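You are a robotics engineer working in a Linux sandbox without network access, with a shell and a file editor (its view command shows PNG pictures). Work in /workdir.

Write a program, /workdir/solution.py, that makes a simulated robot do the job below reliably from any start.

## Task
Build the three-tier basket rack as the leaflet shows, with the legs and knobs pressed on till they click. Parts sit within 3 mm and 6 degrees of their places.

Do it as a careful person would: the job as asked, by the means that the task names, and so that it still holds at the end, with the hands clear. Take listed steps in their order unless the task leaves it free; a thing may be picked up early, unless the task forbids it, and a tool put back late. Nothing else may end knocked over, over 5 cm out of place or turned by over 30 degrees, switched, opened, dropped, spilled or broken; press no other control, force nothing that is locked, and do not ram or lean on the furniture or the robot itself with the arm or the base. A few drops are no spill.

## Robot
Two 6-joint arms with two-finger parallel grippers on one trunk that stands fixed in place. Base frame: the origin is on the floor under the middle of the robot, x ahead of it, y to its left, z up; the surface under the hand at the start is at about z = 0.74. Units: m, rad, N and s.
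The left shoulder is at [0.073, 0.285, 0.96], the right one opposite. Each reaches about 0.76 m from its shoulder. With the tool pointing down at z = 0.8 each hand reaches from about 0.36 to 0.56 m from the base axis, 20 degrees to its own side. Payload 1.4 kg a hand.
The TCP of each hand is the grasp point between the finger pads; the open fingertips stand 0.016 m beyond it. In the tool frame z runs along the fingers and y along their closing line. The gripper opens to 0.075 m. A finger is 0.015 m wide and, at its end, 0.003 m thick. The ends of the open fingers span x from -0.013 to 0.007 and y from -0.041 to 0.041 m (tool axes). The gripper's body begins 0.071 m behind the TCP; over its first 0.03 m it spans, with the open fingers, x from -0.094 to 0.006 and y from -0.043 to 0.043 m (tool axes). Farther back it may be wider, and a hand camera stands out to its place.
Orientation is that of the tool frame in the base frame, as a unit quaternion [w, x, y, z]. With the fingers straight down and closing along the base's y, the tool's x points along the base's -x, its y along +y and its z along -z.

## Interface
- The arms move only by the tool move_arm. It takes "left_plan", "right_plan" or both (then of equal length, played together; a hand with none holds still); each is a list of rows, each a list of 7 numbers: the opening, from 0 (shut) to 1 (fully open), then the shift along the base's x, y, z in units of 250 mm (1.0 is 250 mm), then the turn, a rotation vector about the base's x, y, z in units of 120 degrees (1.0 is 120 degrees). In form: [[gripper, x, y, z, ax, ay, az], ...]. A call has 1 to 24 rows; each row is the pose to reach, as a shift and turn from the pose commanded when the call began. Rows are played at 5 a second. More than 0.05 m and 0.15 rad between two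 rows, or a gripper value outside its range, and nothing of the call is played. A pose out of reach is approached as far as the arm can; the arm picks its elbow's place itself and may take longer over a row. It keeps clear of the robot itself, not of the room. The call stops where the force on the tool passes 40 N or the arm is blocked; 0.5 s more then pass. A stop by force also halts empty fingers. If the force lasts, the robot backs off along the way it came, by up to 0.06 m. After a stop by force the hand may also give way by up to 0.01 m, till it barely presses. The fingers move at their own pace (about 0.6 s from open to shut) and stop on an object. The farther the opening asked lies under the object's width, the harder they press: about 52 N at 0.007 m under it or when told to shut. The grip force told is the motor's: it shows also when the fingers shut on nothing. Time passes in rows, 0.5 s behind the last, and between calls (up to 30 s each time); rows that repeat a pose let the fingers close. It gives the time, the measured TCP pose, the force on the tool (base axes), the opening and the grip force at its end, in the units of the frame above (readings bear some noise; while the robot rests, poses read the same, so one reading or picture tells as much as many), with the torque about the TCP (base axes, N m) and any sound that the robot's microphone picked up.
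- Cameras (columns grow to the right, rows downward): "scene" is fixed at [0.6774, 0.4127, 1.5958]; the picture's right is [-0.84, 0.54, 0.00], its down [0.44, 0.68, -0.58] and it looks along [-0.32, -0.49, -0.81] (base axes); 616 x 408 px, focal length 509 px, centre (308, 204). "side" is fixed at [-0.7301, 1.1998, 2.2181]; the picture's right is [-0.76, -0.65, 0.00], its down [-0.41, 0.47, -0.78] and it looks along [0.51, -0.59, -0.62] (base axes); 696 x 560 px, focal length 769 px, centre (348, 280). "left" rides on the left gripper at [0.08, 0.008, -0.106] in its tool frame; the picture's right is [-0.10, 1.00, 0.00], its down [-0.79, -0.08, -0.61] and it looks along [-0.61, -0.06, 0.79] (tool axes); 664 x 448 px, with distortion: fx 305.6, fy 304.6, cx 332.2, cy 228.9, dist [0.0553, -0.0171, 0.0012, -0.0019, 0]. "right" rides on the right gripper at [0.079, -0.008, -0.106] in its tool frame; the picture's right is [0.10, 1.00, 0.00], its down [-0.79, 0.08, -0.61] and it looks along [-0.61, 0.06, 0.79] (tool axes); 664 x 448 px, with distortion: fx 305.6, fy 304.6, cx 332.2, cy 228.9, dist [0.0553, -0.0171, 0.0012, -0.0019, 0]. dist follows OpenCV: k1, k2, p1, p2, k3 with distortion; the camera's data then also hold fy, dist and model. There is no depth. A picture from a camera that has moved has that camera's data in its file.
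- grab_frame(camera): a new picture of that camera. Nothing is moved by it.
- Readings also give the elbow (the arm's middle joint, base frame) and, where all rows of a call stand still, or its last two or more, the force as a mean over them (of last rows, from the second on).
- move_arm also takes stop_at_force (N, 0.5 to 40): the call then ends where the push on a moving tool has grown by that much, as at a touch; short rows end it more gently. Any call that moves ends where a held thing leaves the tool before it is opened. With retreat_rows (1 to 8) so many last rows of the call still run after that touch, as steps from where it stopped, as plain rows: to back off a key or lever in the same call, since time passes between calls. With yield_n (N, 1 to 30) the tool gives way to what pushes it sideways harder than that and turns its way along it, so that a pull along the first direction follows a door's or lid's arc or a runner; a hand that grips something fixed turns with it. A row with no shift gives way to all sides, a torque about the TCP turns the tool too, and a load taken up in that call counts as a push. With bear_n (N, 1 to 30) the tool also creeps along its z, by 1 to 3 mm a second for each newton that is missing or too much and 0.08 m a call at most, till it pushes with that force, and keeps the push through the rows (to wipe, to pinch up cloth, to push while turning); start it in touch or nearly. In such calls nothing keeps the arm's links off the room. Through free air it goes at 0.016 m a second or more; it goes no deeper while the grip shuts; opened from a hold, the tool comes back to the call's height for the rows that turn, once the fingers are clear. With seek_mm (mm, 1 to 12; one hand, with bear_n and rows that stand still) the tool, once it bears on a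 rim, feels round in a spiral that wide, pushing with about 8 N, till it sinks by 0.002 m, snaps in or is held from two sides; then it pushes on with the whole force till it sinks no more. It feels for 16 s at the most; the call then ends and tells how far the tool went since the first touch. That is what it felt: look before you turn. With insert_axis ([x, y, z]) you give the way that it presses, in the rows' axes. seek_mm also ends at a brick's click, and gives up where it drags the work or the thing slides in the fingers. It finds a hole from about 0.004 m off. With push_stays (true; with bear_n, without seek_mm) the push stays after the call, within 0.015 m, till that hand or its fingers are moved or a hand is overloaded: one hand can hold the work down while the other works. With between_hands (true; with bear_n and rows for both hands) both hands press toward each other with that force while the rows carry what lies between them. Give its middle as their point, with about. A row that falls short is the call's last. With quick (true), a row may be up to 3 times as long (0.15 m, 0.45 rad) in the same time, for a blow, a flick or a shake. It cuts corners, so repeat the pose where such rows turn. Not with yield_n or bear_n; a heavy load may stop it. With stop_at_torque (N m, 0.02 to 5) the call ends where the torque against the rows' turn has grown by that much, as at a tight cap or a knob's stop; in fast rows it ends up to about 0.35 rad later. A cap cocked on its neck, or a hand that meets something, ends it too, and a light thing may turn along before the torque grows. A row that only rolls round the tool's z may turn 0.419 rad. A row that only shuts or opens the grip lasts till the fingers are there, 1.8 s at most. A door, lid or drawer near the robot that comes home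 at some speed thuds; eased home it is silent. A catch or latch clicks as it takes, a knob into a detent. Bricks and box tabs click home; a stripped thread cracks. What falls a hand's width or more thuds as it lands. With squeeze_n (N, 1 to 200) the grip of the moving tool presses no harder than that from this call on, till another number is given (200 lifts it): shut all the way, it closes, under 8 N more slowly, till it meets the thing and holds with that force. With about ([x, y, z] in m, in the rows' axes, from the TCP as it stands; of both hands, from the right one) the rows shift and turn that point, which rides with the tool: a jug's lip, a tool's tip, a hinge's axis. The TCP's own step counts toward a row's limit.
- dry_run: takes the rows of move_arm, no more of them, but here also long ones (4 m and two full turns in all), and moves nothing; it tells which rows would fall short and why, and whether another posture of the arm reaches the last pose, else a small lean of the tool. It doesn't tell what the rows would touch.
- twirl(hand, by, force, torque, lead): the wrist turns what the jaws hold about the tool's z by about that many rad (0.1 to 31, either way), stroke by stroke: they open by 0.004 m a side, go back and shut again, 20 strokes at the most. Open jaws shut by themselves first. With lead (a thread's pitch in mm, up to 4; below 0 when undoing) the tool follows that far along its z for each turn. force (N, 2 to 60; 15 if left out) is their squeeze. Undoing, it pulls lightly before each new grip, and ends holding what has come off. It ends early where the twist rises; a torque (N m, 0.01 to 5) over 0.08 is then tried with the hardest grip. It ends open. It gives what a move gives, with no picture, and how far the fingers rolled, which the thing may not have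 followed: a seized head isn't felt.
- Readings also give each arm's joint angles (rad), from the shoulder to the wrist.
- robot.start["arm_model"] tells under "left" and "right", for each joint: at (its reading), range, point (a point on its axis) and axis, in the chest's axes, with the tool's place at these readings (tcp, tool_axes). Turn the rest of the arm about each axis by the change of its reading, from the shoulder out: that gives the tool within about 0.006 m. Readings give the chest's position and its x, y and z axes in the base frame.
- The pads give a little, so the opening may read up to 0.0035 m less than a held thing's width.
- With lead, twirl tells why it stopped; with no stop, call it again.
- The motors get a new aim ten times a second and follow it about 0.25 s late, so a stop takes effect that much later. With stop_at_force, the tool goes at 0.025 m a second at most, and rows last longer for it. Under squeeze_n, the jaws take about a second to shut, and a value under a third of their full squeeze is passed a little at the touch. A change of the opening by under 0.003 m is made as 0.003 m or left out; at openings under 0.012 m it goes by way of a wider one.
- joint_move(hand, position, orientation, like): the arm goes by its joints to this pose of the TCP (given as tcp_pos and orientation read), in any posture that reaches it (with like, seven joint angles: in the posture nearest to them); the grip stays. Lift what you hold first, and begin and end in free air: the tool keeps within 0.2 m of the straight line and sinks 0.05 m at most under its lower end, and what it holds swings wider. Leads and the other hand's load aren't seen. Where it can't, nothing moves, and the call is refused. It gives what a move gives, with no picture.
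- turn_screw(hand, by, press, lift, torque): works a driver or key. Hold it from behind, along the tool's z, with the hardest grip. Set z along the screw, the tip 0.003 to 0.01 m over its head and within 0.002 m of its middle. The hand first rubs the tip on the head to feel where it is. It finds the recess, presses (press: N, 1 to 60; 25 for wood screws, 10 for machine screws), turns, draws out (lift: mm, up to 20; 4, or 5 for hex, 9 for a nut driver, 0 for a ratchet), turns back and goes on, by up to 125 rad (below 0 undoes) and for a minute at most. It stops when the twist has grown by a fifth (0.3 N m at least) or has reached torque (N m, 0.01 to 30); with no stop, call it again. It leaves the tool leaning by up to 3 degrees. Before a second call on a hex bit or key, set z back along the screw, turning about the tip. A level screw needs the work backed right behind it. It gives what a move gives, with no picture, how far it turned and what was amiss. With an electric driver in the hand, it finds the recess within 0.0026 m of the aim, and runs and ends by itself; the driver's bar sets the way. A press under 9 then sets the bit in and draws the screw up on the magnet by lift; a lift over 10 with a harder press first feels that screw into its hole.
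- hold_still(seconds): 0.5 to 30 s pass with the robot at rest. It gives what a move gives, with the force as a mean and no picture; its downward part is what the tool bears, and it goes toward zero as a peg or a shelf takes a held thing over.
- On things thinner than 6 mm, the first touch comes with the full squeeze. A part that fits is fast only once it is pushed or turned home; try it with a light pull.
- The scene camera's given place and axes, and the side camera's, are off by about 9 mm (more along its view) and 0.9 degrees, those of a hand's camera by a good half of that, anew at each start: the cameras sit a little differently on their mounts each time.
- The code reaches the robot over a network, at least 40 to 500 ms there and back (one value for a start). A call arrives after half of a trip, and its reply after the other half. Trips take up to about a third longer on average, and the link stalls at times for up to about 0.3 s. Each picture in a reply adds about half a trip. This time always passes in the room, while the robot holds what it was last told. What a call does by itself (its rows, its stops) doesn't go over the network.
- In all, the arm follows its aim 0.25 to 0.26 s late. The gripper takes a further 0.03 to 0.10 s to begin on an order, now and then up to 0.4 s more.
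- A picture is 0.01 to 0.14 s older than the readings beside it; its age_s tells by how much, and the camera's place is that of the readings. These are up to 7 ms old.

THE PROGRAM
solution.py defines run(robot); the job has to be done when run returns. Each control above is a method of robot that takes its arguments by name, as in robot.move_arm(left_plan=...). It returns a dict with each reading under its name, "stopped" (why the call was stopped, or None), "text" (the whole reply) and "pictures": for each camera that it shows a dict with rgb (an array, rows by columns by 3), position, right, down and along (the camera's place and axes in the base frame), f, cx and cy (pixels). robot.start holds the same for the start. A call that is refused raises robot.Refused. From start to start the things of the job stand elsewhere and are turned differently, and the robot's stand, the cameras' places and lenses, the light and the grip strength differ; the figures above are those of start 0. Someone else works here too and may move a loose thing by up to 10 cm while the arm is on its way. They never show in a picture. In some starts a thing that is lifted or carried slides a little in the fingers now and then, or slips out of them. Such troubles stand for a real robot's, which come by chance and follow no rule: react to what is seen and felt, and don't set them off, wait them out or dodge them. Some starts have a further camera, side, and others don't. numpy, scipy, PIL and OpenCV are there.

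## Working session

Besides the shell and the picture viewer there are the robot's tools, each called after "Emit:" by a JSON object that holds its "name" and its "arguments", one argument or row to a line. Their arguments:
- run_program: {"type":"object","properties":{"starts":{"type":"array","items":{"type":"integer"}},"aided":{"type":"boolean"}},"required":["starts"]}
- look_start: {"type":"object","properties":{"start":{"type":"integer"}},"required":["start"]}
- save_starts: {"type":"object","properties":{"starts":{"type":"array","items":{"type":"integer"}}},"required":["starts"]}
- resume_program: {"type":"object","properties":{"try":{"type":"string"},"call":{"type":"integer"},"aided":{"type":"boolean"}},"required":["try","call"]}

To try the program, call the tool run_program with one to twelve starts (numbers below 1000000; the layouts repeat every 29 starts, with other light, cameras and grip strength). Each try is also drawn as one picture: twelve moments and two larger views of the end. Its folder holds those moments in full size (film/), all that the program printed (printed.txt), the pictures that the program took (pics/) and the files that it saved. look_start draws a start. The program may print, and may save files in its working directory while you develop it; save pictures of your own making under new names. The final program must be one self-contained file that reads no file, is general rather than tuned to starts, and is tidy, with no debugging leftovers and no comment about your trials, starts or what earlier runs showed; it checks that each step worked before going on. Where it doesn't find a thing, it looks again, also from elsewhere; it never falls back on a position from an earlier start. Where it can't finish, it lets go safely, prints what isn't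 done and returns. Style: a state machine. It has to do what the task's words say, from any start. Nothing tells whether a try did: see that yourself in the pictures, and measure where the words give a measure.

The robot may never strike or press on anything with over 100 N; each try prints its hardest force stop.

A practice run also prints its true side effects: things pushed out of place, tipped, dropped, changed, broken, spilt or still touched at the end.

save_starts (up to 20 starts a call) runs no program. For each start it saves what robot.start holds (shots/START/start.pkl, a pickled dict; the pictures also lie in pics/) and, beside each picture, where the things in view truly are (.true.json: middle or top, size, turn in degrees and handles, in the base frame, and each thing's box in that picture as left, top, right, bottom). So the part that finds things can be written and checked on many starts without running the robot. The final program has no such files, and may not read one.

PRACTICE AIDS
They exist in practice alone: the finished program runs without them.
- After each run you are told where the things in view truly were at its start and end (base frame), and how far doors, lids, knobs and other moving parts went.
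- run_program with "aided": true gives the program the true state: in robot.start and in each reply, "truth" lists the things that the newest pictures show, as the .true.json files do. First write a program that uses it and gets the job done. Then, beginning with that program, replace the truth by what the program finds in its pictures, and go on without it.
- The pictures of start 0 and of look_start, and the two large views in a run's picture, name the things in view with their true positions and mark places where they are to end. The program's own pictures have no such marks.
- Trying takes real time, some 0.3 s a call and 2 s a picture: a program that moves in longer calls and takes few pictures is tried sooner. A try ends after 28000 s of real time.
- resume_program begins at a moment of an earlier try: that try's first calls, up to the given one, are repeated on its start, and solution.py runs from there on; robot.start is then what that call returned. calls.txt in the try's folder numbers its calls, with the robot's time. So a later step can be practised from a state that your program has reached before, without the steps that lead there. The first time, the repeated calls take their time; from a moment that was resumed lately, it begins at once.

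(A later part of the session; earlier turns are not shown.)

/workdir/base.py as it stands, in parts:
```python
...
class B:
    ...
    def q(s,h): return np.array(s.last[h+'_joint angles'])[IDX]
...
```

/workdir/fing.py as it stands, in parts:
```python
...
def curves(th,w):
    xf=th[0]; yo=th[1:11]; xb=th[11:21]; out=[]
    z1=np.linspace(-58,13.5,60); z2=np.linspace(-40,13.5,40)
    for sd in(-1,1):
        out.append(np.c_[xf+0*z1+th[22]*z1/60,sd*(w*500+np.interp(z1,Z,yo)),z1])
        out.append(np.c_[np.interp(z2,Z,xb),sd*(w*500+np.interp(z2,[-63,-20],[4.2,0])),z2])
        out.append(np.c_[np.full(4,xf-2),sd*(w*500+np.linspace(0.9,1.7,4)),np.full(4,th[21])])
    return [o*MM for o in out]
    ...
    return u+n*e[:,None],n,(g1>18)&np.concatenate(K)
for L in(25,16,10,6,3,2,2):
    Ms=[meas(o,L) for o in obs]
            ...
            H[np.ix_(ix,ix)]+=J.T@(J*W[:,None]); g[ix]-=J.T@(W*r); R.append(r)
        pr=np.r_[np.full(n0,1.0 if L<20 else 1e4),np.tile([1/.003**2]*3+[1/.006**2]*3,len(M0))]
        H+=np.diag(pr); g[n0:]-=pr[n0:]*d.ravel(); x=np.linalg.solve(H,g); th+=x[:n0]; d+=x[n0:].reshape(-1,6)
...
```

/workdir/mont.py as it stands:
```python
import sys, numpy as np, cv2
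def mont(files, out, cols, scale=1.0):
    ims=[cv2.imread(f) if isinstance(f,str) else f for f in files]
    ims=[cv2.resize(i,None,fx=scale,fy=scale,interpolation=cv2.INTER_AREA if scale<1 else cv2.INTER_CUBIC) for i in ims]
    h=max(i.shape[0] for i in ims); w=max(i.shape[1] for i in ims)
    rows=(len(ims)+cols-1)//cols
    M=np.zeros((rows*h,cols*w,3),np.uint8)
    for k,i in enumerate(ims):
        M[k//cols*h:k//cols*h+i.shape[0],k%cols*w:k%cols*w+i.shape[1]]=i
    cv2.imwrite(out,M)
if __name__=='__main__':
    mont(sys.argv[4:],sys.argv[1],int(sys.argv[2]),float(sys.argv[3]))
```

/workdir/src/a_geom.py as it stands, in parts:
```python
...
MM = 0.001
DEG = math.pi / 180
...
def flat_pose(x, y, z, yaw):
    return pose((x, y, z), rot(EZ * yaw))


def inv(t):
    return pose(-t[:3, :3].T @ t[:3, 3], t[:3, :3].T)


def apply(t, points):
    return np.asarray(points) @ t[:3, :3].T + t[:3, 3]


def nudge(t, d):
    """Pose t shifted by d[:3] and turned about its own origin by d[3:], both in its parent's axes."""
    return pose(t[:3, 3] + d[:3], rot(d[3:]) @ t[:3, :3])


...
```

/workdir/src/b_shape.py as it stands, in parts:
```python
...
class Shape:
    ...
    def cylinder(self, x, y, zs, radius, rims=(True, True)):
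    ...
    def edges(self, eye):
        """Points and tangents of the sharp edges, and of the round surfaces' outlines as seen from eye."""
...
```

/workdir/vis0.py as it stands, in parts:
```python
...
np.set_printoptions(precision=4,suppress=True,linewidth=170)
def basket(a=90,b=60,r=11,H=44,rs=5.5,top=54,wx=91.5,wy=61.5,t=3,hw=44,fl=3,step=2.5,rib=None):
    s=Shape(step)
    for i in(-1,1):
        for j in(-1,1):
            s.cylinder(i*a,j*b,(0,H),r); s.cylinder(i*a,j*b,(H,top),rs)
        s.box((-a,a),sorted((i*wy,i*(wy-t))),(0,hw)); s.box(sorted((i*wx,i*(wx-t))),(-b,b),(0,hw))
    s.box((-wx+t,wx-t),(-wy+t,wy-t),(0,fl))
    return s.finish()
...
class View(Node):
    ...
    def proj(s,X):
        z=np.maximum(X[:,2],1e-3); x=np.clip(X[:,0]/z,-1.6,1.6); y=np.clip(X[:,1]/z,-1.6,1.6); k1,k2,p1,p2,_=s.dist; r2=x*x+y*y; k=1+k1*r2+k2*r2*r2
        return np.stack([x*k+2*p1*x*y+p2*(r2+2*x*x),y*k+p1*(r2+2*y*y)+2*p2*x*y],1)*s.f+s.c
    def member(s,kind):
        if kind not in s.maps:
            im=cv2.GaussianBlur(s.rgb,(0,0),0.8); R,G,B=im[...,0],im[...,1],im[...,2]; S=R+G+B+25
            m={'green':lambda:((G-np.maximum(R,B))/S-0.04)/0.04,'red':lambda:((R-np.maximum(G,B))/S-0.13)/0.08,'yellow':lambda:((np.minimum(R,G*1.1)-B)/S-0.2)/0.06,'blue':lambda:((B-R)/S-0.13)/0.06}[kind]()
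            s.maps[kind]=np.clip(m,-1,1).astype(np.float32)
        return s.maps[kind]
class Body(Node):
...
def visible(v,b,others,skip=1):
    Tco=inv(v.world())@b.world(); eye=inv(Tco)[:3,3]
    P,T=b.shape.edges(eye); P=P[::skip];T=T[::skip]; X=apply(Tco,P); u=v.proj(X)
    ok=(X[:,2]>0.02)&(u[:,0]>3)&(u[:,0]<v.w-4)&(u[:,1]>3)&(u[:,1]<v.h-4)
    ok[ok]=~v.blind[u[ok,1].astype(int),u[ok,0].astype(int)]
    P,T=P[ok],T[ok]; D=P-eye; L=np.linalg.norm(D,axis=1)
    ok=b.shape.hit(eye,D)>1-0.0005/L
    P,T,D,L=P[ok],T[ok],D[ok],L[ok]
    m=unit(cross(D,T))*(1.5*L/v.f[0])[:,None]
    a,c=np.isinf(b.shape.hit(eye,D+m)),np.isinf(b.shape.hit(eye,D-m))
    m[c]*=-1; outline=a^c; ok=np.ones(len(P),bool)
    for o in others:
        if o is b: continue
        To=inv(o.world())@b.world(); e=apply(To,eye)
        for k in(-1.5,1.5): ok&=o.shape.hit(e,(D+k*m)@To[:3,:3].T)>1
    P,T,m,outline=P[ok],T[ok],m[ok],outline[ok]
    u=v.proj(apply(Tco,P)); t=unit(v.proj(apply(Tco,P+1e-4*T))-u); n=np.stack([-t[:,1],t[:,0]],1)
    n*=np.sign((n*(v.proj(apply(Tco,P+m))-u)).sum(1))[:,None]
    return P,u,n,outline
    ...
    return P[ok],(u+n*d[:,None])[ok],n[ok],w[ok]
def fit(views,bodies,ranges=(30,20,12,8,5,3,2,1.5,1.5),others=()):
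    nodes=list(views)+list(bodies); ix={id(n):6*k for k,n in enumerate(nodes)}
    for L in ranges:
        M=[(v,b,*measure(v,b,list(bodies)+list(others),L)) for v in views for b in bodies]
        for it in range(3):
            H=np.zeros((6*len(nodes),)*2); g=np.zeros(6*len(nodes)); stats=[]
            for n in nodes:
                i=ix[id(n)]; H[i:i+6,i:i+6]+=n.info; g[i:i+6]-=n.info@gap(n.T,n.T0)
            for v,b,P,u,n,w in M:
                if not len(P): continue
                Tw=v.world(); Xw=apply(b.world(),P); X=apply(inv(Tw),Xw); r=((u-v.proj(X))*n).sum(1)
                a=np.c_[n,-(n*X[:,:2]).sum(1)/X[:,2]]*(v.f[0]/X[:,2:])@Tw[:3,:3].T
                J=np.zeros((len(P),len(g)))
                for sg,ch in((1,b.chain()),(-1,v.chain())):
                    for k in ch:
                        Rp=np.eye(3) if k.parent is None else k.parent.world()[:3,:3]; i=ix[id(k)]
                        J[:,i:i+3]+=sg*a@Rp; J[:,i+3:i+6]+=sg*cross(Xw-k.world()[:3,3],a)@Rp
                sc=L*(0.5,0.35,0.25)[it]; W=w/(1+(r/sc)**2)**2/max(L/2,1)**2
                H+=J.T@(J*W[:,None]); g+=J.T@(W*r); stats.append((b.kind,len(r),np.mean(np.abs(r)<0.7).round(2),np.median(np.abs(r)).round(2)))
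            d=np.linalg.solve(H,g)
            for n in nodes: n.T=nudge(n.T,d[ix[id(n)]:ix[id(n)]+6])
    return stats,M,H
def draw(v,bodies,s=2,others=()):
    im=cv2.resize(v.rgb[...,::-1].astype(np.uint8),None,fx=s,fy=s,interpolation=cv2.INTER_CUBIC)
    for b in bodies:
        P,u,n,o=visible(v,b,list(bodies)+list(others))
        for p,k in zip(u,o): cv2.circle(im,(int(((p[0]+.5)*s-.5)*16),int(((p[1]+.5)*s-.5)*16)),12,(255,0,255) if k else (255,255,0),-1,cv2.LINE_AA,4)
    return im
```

View /workdir/tmp/a.png

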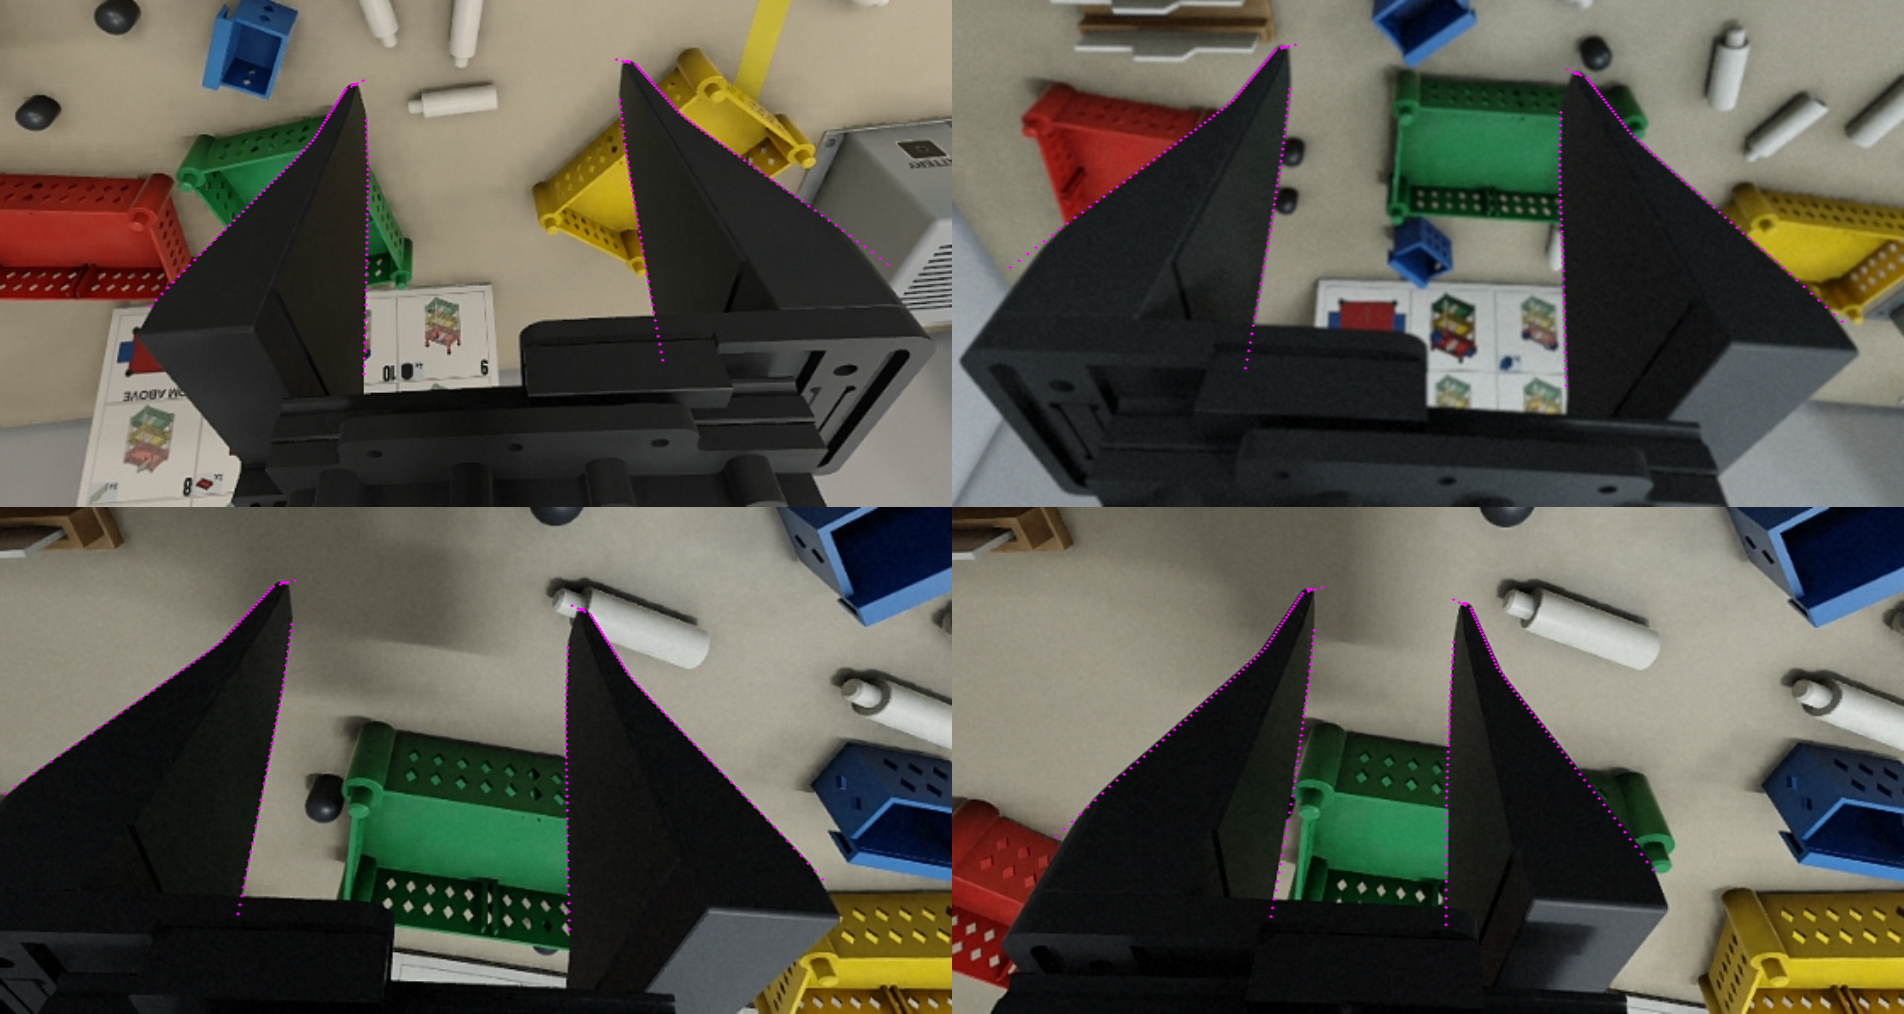

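```bash
cd /workdir; sed -i 's/z1=np.linspace(-58,13.5,60); z2=np.linspace(-40,13.5,40)/z1=np.linspace(-47,10,58); z2=np.linspace(-25,13.5,40)/; s/np.linspace(0.9,1.7,4)/np.linspace(0.9,1.5,4)/; s/np.full(4,xf-2)/np.full(4,5.)/; s/np.tile(\[1\/.003\*\*2\]\*3/np.tile([1\/.0045**2]*3/; s/for L in(25,16,10,6,3,2,2)/for L in(30,20,12,6,3,2,2,2,2)/' fing.py; python3 fing.py | tail -8
cat >> vis0.py <<'E'
def grip_mask(v,mount,w):
    m=np.zeros((v.h,v.w),np.uint8); T=inv(mount)
    def poly(P):
        u=v.proj(apply(T,np.array(P,float)*MM)); cv2.fillConvexPoly(m,cv2.convexHull(u.round().astype(np.int32)),1)
    w*=500
    for sd in(-1,1):
        sec=[(15,-6,6,0,2.5),(-14,-28,8,0,6.5),(-40,-53,8,0,17),(-62,-80,8,0,25)]
        R=[[(x,sd*(w+y),z) for x in(xb,xf) for y in(yi,yo)] for z,xb,xf,yi,yo in sec]
        for a,b in zip(R,R[1:]): poly(a+b)
    for y in np.arange(-w-25,w+20,10): poly([(x,y+k,z) for x in(-80,9) for k in(0,11) for z in(-61,-90)])
    m[405:]=1
    return cv2.dilate(m,np.ones((7,7),np.uint8))>0
E
cat > t2.py <<'E'
from vis0 import *
mounts=pickle.load(open('mounts.pkl','rb'))
par=dict(a=90,b=60,r=11,H=45,rs=5,top=54,wx=91.5,wy=61.5,t=3,hw=42,fl=3)
sh=basket(**par); S=[]
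for s in (7,13,20):
  D=pickle.load(open(f'runs/005_start{s}/log.pkl','rb')); tr=[t for t in D['start']['truth'] if t['name']=='rack basket']
  for i,e in enumerate(D['log'][:62:3]):
    v=View(e['pic']); v.blind=grip_mask(v,mounts[2*s+(e['cam']=='right')],e['read'][e['cam']+'_grip_width'])
    B=[Body(sh,k,flat_pose(*t['centre'][:2],0.74,t['yaw']*DEG),[.001,.001,1e-5,1e-5,1e-5,.01]) for k,t in zip(('green','yellow','red'),tr)]
    B=[b for b in B if np.linalg.norm(b.T[:3,3]-v.T[:3,3])<0.4]
    if B and len(st:=fit([v],B)[0]): v.maps={}; S.append((v,B))
def score(par,off=0):
    sh=basket(**par); tot=0;n=0
    for v,B in S:
        T=[v.T.copy()]+[b.T.copy() for b in B]
        for b in B: b.shape=sh
        st,M,H=fit([v],B,(2,1.5))
        for _,b,P,u,nn,w in M:
            if len(P): r=((u-v.proj(apply(inv(v.T)@b.T,P)))*nn).sum(1); tot+=(w*np.exp(-r*r/2/.35**2)).sum(); n+=w.sum()
    return tot,tot/n
for sweep,stp in enumerate((1,0.5,0.25)):
    for k in ('hw','H','rs','wx','wy','t','fl','b','r','top'):
        c=[dict(par,**{k:par[k]+j*stp}) for j in((-2,-1,0,1,2) if sweep==0 else (-1,0,1))]; sc=[score(p)[1] for p in c]; par=c[int(np.argmax(sc))]
        print(k,par[k],np.round(sc,3))
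print(par)
for o in (-.5,-.25,.25,.5):
    for ax in (0,1):
        for v,B in S: v.c[ax]+=o
        print(o,ax,score(par))
        for v,B in S: v.c[ax]-=o
E
time python3 t2.py | tail -29
```

```text
2 0.15041963557010943 0.8787441703928074
5.255409140514597 [13.6203 -0.6617]
[-60. -50. -40. -30. -20. -13.  -5.   3.  10.  15.]
[22.6    21.2764 17.1849 13.0946  8.9899  6.238   4.8431  3.4956  2.3078  2.625 ]
[-60.     -52.5    -45.     -45.0138 -34.3863 -29.9209 -24.782  -19.4838 -13.1428  -8.6734]
[-3.0021 -0.329  -0.2757 -0.1168 -0.0537  0.0178] [4.649  3.2052 4.9886 0.2929 0.3558 0.2533] [12.2662  8.0533 10.8628  0.718   1.0137  0.598 ]
[-1.9449  0.0452  1.4274  0.1476 -0.0427  0.061 ] [4.1186 3.128  4.9237 0.2887 0.3505 0.341 ] [11.7992  8.7415 10.0435  0.7298  0.9492  0.8664]
[np.float64(0.08), np.float64(0.11), np.float64(0.12), np.float64(0.11), np.float64(0.16), np.float64(0.08), np.float64(0.08), np.float64(0.1), np.float64(0.11), np.float64(0.15), np.float64(0.13), np.float64(0.14), np.float64(0.13), np.float64(0.1), np.float64(0.13), np.float64(0.1), np.float64(0.14), np.float64(0.13), np.float64(0.08), np.float64(0.08)]
hw 42.5 [0.596 0.589 0.574]
H 47.5 [0.589 0.594 0.602]
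rs 5.5 [0.588 0.603 0.611]
wx 91.5 [0.591 0.611 0.605]
wy 61.5 [0.587 0.61  0.593]
t 5.5 [0.601 0.611 0.616]
fl 0.5 [0.617 0.616 0.615]
b 60.0 [0.606 0.616 0.591]
r 10.5 [0.622 0.615 0.574]
top 53.0 [0.615 0.625 0.616]
hw 42.5 [0.625 0.627 0.622]
H 47.75 [0.626 0.626 0.627]
rs 5.25 [0.628 0.626 0.615]
wx 91.5 [0.625 0.628 0.623]
wy 61.5 [0.626 0.627 0.619]
t 5.75 [0.627 0.628 0.629]
fl 0.5 [0.624 0.629 0.629]
b 60.0 [0.624 0.629 0.626]
r 10.5 [0.624 0.63  0.626]
top 53.0 [0.628 0.63  0.627]
{'a': 90, 'b': 60.0, 'r': 10.5, 'H': 47.75, 'rs': 5.25, 'top': 53.0, 'wx': 91.5, 'wy': 61.5, 't': 5.75, 'hw': 42.5, 'fl': 0.5}
-0.5 0 (np.float64(10035.596951001162), np.float64(0.6308926357082862))
-0.5 1 (np.float64(9975.657122835784), np.float64(0.6251610340626719))
-0.25 0 (np.float64(10018.015777451299), np.float64(0.6293397564816626))
-0.25 1 (np.float64(10003.721901852963), np.float64(0.6282191907579058))
0.25 0 (np.float64(9991.49335149419), np.float64(0.627935103666416))
0.25 1 (np.float64(10006.016968452645), np.float64(0.6284576650178413))
0.5 0 (np.float64(9984.933308306561), np.float64(0.6263974257128702))
0.5 1 (np.float64(9997.411395441228), np.float64(0.6276429105211371))
real	0m51.935s
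user	0m51.743s
sys	0m0.189s
```

```bash
cd /workdir; cat > t3.py <<'E'
from vis0 import *
from mont import mont
mounts=pickle.load(open('mounts.pkl','rb'))
L=pickle.load(open('runs/003_start0/log.pkl','rb'))
sh=basket(a=90,b=60,r=10.5,H=46,rs=5.25,top=54,wx=91.5,wy=61.5,t=3,hw=42,fl=3,step=3)
ims=[]
for name,box in (('part3',(220,0,520,250)),('part2',(170,90,470,340))):
    e=[e for e in L if e['name']==name][0]
    v=View(e['pic']); v.blind=grip_mask(v,mounts[1],.075)
    b=Body(sh,'green',flat_pose(.55,-.167,.74,7*DEG),[1e-5]*6); print(fit([v],[b])[0])
    v.rgb=(v.rgb/255)**0.7*255
    ims.append(draw(v,[b],3.3)[int(box[1]*3.3):int(box[3]*3.3),int(box[0]*3.3):int(box[2]*3.3)])
    ims.append(draw(v,[],3.3)[int(box[1]*3.3):int(box[3]*3.3),int(box[0]*3.3):int(box[2]*3.3)])
mont(ims,'tmp/a.png',2)
E
python3 t3.py
```

```text
[('green', 551, np.float64(0.56), np.float64(0.59))]
[('green', 379, np.float64(0.53), np.float64(0.64))]
```

View /workdir/tmp/a.png

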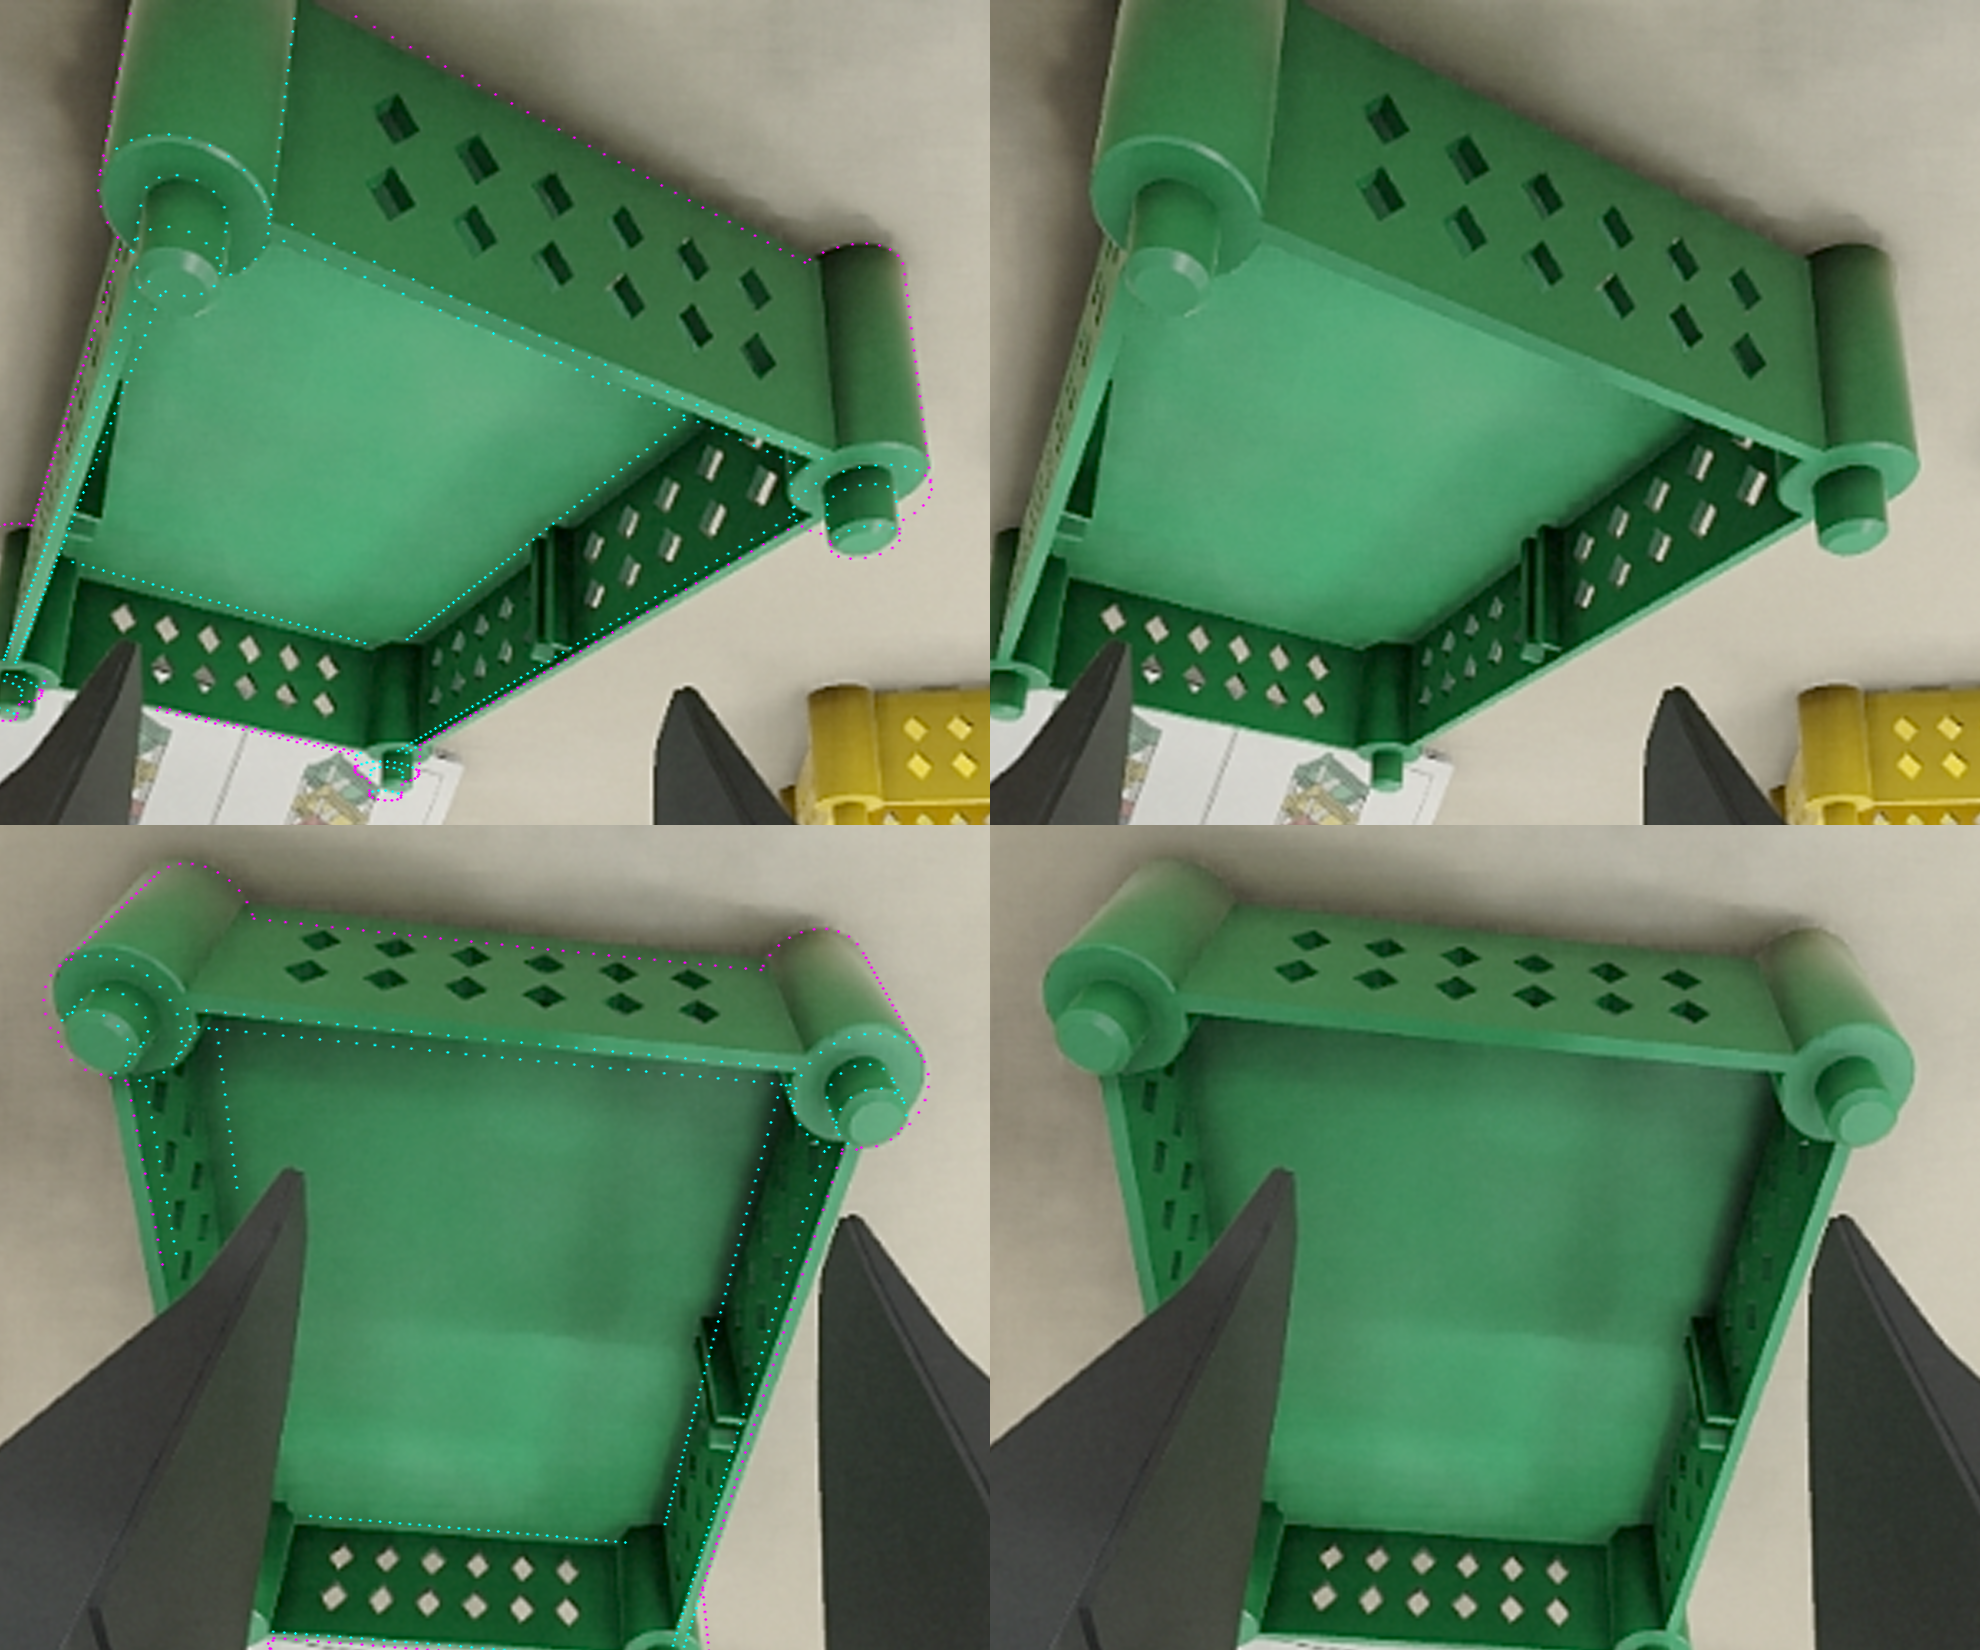

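```bash
cd /workdir; python3 - <<'E'
s=open('vis0.py').read()
s=s.replace("((G-np.maximum(R,B))/S-0.04)/0.04","((G-np.maximum(R,B))/S-0.022)/0.025").replace("((R-np.maximum(G,B))/S-0.13)/0.08","((R-np.maximum(G,B))/S-0.09)/0.05")
s=s.replace("s.maps[kind]=np.clip(m,-1,1).astype(np.float32)","""m=np.clip(m,-1,1).astype(np.float32); n,lab,st,_=cv2.connectedComponentsWithStats((m<0.3).astype(np.uint8),connectivity=4)
            m[(st[:,4]<150)[lab]]=1; s.maps[kind]=m""")
s=s.replace("P,T=b.shape.edges(eye); P=P[::skip];T=T[::skip];","P,T=b.shape.edges(eye); P=P[::skip];T=T[::skip];")
s=s.replace("ranges=(30,20,12,8,5,3,2,1.5,1.5)","ranges=(30,20,20,12,12,8,8,5,5,3,3,2,1.5,1.5)").replace("sc=L*(0.5,0.35,0.25)[it]","sc=L*((0.8,0.6,0.5) if L>2.5 else (0.5,0.4,0.3))[it]")
s=s.replace("s.cylinder(i*a,j*b,(H,top),rs)","s.cylinder(i*a,j*b,(H,top-ch),rs); s.cylinder(i*a,j*b,(top-ch,top),rs-ch,(False,True))").replace("rib=None","ch=1")
open('vis0.py','w').write(s)
E
cat > t2.py <<'E'
from vis0 import *
from scipy.spatial import cKDTree
mounts=pickle.load(open('mounts.pkl','rb'))
par=dict(a=90,b=60,r=10.7,H=44,rs=5.25,top=54,wx=91.5,wy=61.5,t=3,hw=42.5,fl=3,ch=1)
sh=basket(**par); S=[]
for s in (7,13,20):
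  D=pickle.load(open(f'runs/005_start{s}/log.pkl','rb')); tr=[t for t in D['start']['truth'] if t['name']=='rack basket']
  for i,e in enumerate(D['log'][:62:2]):
    v=View(e['pic']); v.blind=grip_mask(v,mounts[2*s+(e['cam']=='right')],e['read'][e['cam']+'_grip_width'])
    for k,t in zip(('green','yellow','red'),tr):
        if np.linalg.norm(t['centre']-v.T0[:3,3])<0.28:
            b=Body(sh,k,flat_pose(*t['centre'][:2],0.74,t['yaw']*DEG),[1e-6]*6); v.T=v.T0.copy()
            st=fit([v],[b])[0]
            if st and st[0][1]>450: S.append((v,v.T.copy(),b))
    v.maps={}
print(len(S))
keys=[k for k in par if k!='a']
for it in range(12):
    sh=basket(**par); sp=[basket(**dict(par,**{k:par[k]+1e-4})) for k in keys]; N=len(keys)+3; H=np.zeros((N,N)); g=np.zeros(N); q=[]
    for k,(v,T,b) in enumerate(S):
        v.T=T; b.shape=sh; st,M,_=fit([v],[b],(5,3,2.5,2) if it<8 else (2,1.5)); S[k]=(v,v.T.copy(),b); q.append(st[0][2])
        _,_,P,u,n,w=M[0]; Tco=inv(v.T)@b.T; eye=inv(Tco)[:3,3]; ix=cKDTree(sh.edges(eye)[0]).query(P)[1]
        f=lambda P,T:((v.proj(apply(T,P))-u)*n).sum(1); r=f(sh.edges(eye)[0][ix],Tco)
        J=np.array([(f(x.edges(eye)[0][ix],Tco)-r)/1e-4 for x in sp]+[n[:,0],n[:,1],((u-v.c)*n).sum(1)/100]).T; Jp=np.array([(f(sh.edges(eye)[0][ix],nudge(Tco,1e-7*e))-r)/1e-7 for e in np.eye(6)]).T
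        W=w/(1+(r/(1.2 if it<8 else .6))**2)**2; J=J-Jp@np.linalg.solve(Jp.T@(Jp*W[:,None]),Jp.T@(J*W[:,None]))
        H+=J.T@(J*W[:,None]); g-=J.T@(W*r)
    x=np.linalg.solve(H[:-3,:-3]+np.eye(N-3)*5,g[:-3])
    for k,e in zip(keys,x): par[k]+=e*1.5
    print({k:round(float(v),2) for k,v in par.items()},np.round(np.percentile(q,[10,50,90]),2),np.linalg.solve(H+np.eye(N),g)[-3:])
E
python3 t2.py; python3 t3.py
```

```text
8
{'a': 90.0, 'b': 60.13, 'r': 10.68, 'H': 43.52, 'rs': 5.32, 'top': 53.66, 'wx': 91.53, 'wy': 61.63, 't': 2.87, 'hw': 42.19, 'fl': 3.01, 'ch': 0.99} [0.56 0.63 0.7 ] [ 0.195  -0.6718 -0.3061]
{'a': 90.0, 'b': 60.26, 'r': 10.69, 'H': 42.92, 'rs': 5.37, 'top': 53.26, 'wx': 91.64, 'wy': 61.73, 't': 2.88, 'hw': 41.81, 'fl': 2.97, 'ch': 0.97} [0.58 0.63 0.75] [-0.263  -0.9632 -0.3157]
{'a': 90.0, 'b': 60.33, 'r': 10.7, 'H': 42.25, 'rs': 5.4, 'top': 52.9, 'wx': 91.7, 'wy': 61.79, 't': 2.88, 'hw': 41.53, 'fl': 2.95, 'ch': 0.9} [0.58 0.64 0.78] [-0.3748 -1.017  -0.3788]
{'a': 90.0, 'b': 60.33, 'r': 10.71, 'H': 41.44, 'rs': 5.39, 'top': 52.58, 'wx': 91.7, 'wy': 61.81, 't': 2.88, 'hw': 41.33, 'fl': 3.0, 'ch': 0.78} [0.58 0.62 0.79] [-0.3616 -1.0953 -0.3746]
{'a': 90.0, 'b': 60.35, 'r': 10.74, 'H': 40.88, 'rs': 5.38, 'top': 52.27, 'wx': 91.75, 'wy': 61.88, 't': 2.88, 'hw': 41.2, 'fl': 3.16, 'ch': 0.62} [0.57 0.64 0.78] [-0.493  -1.2077 -0.5213]
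{'a': 90.0, 'b': 60.37, 'r': 10.8, 'H': 40.54, 'rs': 5.36, 'top': 52.0, 'wx': 91.81, 'wy': 61.93, 't': 2.88, 'hw': 41.09, 'fl': 3.26, 'ch': 0.49} [0.62 0.66 0.76] [-0.4841 -1.3371 -0.5169]
{'a': 90.0, 'b': 60.4, 'r': 10.84, 'H': 40.31, 'rs': 5.34, 'top': 51.75, 'wx': 91.86, 'wy': 61.97, 't': 2.87, 'hw': 41.0, 'fl': 3.52, 'ch': 0.37} [0.6  0.64 0.75] [-0.5873 -1.4381 -0.6113]
{'a': 90.0, 'b': 60.42, 'r': 10.85, 'H': 40.15, 'rs': 5.33, 'top': 51.51, 'wx': 91.93, 'wy': 61.99, 't': 2.88, 'hw': 40.92, 'fl': 3.98, 'ch': 0.23} [0.6  0.64 0.72] [-0.5698 -1.5604 -0.6165]
{'a': 90.0, 'b': 60.37, 'r': 10.89, 'H': 40.2, 'rs': 5.32, 'top': 51.42, 'wx': 91.85, 'wy': 61.94, 't': 2.96, 'hw': 40.89, 'fl': 4.47, 'ch': 0.14} [0.72 0.74 0.78] [-0.5684 -0.5979 -0.3113]
{'a': 90.0, 'b': 60.37, 'r': 10.89, 'H': 40.2, 'rs': 5.35, 'top': 51.34, 'wx': 91.69, 'wy': 61.94, 't': 2.98, 'hw': 40.81, 'fl': 5.17, 'ch': 0.04} [0.71 0.76 0.81] [-0.7564 -0.624  -0.3556]
{'a': 90.0, 'b': 60.43, 'r': 10.9, 'H': 40.17, 'rs': 5.35, 'top': 51.3, 'wx': 91.6, 'wy': 61.98, 't': 3.0, 'hw': 40.77, 'fl': 5.54, 'ch': 0.0} [0.75 0.8  0.88] [-0.6853 -0.5857 -0.4629]
{'a': 90.0, 'b': 60.44, 'r': 10.88, 'H': 40.16, 'rs': 5.34, 'top': 51.3, 'wx': 91.54, 'wy': 61.98, 't': 3.0, 'hw': 40.77, 'fl': 5.65, 'ch': -0.01} [0.73 0.8  0.89] [-0.6906 -0.5308 -0.4772]
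[('green', 556, np.float64(0.58), np.float64(0.54))]
[('green', 391, np.float64(0.66), np.float64(0.42))]
```

```bash
cd /workdir; sed -i 's/sorted((i\*wy,i\*(wy-t))),(0,hw)/sorted((i*wy,i*(wy-t))),(z0,hw)/; s/(-b,b),(0,hw)/(-b,b),(z0,hw)/; s/ch=1):/ch=1,z0=0):/; s/(-wy+t,wy-t),(0,fl)/(-wy+t,wy-t),(z0,fl)/' vis0.py
sed -i 's/^par=dict.*/par=dict(a=90,b=60,r=11,H=42,rs=5.5,top=54,wx=91.5,wy=61.5,t=3,hw=42.05,fl=6,ch=1,z0=1)/; s/st\[0\]\[1\]>450/st[0][1]>300 and st[0][2]>.6/; s/<0.28/<0.3/' t2.py; python3 t2.py
sed -i 's/^sh=basket.*/sh=basket(a=90,b=60,r=11,H=42,rs=5.5,top=54,wx=91.5,wy=61.5,t=3,hw=42,fl=6,z0=1,step=3)/; s/    ims.append(draw(v,\[\],3.3).*//' t3.py; python3 t3.py
```

```text
11
[('green', 591, np.float64(0.54), np.float64(0.63))]
[('green', 455, np.float64(0.6), np.float64(0.54))]Traceback (most recent call last):
  File "/workdir/t2.py", line 24, in <module>
    J=np.array([(f(x.edges(eye)[0][ix],Tco)-r)/1e-4 for x in sp]+[n[:,0],n[:,1],((u-v.c)*n).sum(1)/100]).T; Jp=np.array([(f(sh.edges(eye)[0][ix],nudge(Tco,1e-7*e))-r)/1e-7 for e in np.eye(6)]).T
                   ~~~~~~~~~~~~~~~^^^^
IndexError: index 2380 is out of bounds for axis 0 with size 2380
```

View /workdir/tmp/a.png

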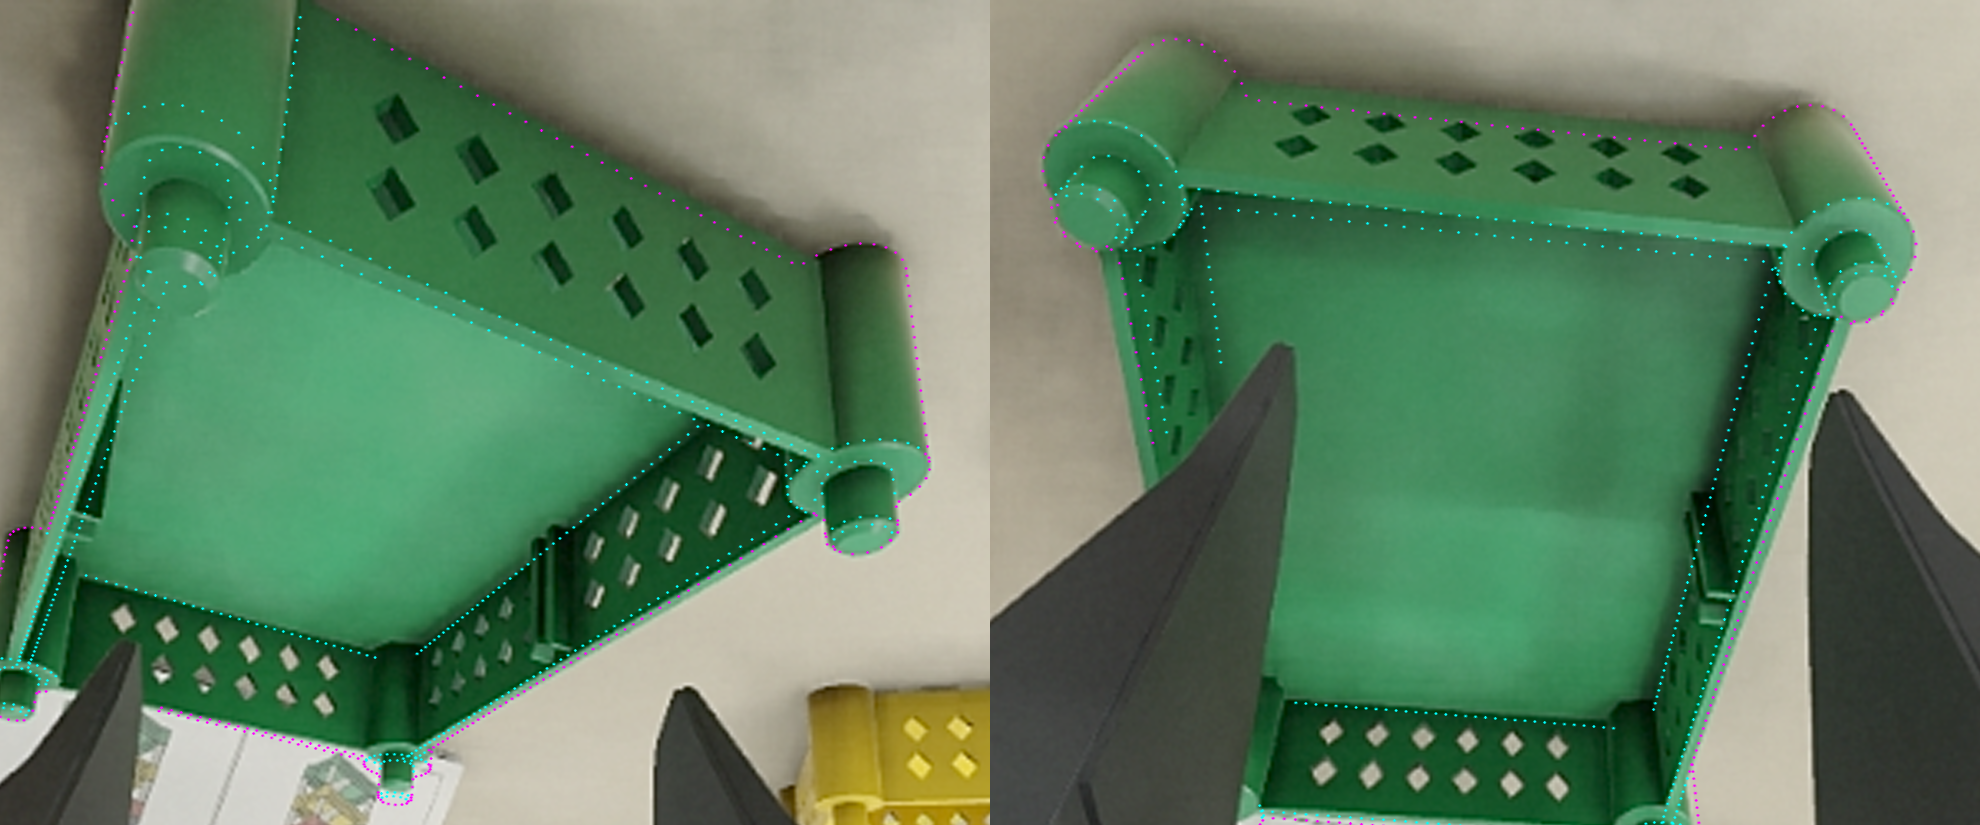

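```bash
cd /workdir; sed -i 's/^par=dict.*/par=dict(a=90,b=60.01,r=11.01,H=42.01,rs=5.51,top=54.03,wx=94.51,wy=64.52,t=3.03,hw=42.07,fl=3.1,ch=1.01,z0=0.013)/' t2.py; python3 t2.py
sed -i 's/^sh=basket.*/sh=basket(a=90,b=60,r=11,H=42,rs=5.5,top=54,wx=94.5,wy=64.5,t=3,hw=42,fl=3,z0=0,step=3)/' t3.py; python3 t3.py
```

```text
16
{'a': 90.0, 'b': 59.96, 'r': 10.84, 'H': 41.42, 'rs': 5.33, 'top': 53.39, 'wx': 94.63, 'wy': 64.59, 't': 3.09, 'hw': 41.77, 'fl': 4.01, 'ch': 0.97, 'z0': 1.21} [0.59 0.75 0.81] [ 0.3393 -0.106  -0.1648]
{'a': 90.0, 'b': 59.95, 'r': 10.85, 'H': 41.22, 'rs': 5.34, 'top': 53.21, 'wx': 94.61, 'wy': 64.6, 't': 3.12, 'hw': 41.65, 'fl': 5.78, 'ch': 0.97, 'z0': 1.59} [0.6  0.8  0.83] [ 0.5173 -0.2846 -0.1526]
{'a': 90.0, 'b': 59.97, 'r': 10.85, 'H': 41.3, 'rs': 5.35, 'top': 53.24, 'wx': 94.61, 'wy': 64.6, 't': 3.11, 'hw': 41.72, 'fl': 5.86, 'ch': 0.93, 'z0': 1.65} [0.71 0.85 0.91] [ 0.5073 -0.235  -0.1822]
{'a': 90.0, 'b': 59.95, 'r': 10.85, 'H': 41.35, 'rs': 5.34, 'top': 53.18, 'wx': 94.62, 'wy': 64.59, 't': 3.1, 'hw': 41.76, 'fl': 5.85, 'ch': 0.81, 'z0': 1.76} [0.64 0.84 0.92] [ 0.5586  0.1234 -0.1432]
{'a': 90.0, 'b': 59.97, 'r': 10.86, 'H': 41.33, 'rs': 5.35, 'top': 52.94, 'wx': 94.6, 'wy': 64.61, 't': 3.11, 'hw': 41.75, 'fl': 5.9, 'ch': 0.61, 'z0': 1.68} [0.71 0.84 0.92] [ 0.5258 -0.2091 -0.1762]
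{'a': 90.0, 'b': 59.97, 'r': 10.85, 'H': 41.34, 'rs': 5.35, 'top': 52.56, 'wx': 94.61, 'wy': 64.6, 't': 3.11, 'hw': 41.75, 'fl': 5.88, 'ch': 0.22, 'z0': 1.69} [0.73 0.83 0.92] [ 0.5138 -0.2034 -0.1808]
{'a': 90.0, 'b': 59.96, 'r': 10.85, 'H': 41.31, 'rs': 5.34, 'top': 52.28, 'wx': 94.59, 'wy': 64.6, 't': 3.12, 'hw': 41.75, 'fl': 5.87, 'ch': -0.07, 'z0': 1.69} [0.72 0.85 0.94] [ 0.4984 -0.2334 -0.1903]
{'a': 90.0, 'b': 59.97, 'r': 10.85, 'H': 41.28, 'rs': 5.34, 'top': 52.29, 'wx': 94.6, 'wy': 64.59, 't': 3.11, 'hw': 41.73, 'fl': 5.85, 'ch': -0.09, 'z0': 1.66} [0.73 0.86 0.94] [ 0.4972 -0.219  -0.1553]
{'a': 90.0, 'b': 59.97, 'r': 10.88, 'H': 41.25, 'rs': 5.35, 'top': 52.25, 'wx': 94.6, 'wy': 64.59, 't': 3.13, 'hw': 41.76, 'fl': 5.79, 'ch': -0.07, 'z0': 1.68} [0.76 0.91 0.96] [ 0.2815 -0.0861 -0.1   ]
{'a': 90.0, 'b': 59.97, 'r': 10.88, 'H': 41.23, 'rs': 5.35, 'top': 52.25, 'wx': 94.59, 'wy': 64.58, 't': 3.13, 'hw': 41.75, 'fl': 5.78, 'ch': -0.06, 'z0': 1.67} [0.83 0.92 0.96] [ 0.2569 -0.0745 -0.0828]
{'a': 90.0, 'b': 59.97, 'r': 10.88, 'H': 41.22, 'rs': 5.35, 'top': 52.24, 'wx': 94.59, 'wy': 64.58, 't': 3.13, 'hw': 41.75, 'fl': 5.78, 'ch': -0.06, 'z0': 1.67} [0.83 0.92 0.96] [ 0.2433 -0.0822 -0.0943]
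{'a': 90.0, 'b': 59.98, 'r': 10.88, 'H': 41.21, 'rs': 5.35, 'top': 52.23, 'wx': 94.58, 'wy': 64.59, 't': 3.13, 'hw': 41.74, 'fl': 5.78, 'ch': -0.06, 'z0': 1.66} [0.83 0.92 0.96] [ 0.2265 -0.0638 -0.0816]
[('green', 731, np.float64(0.82), np.float64(0.22))]
[('green', 551, np.float64(0.75), np.float64(0.33))]
```

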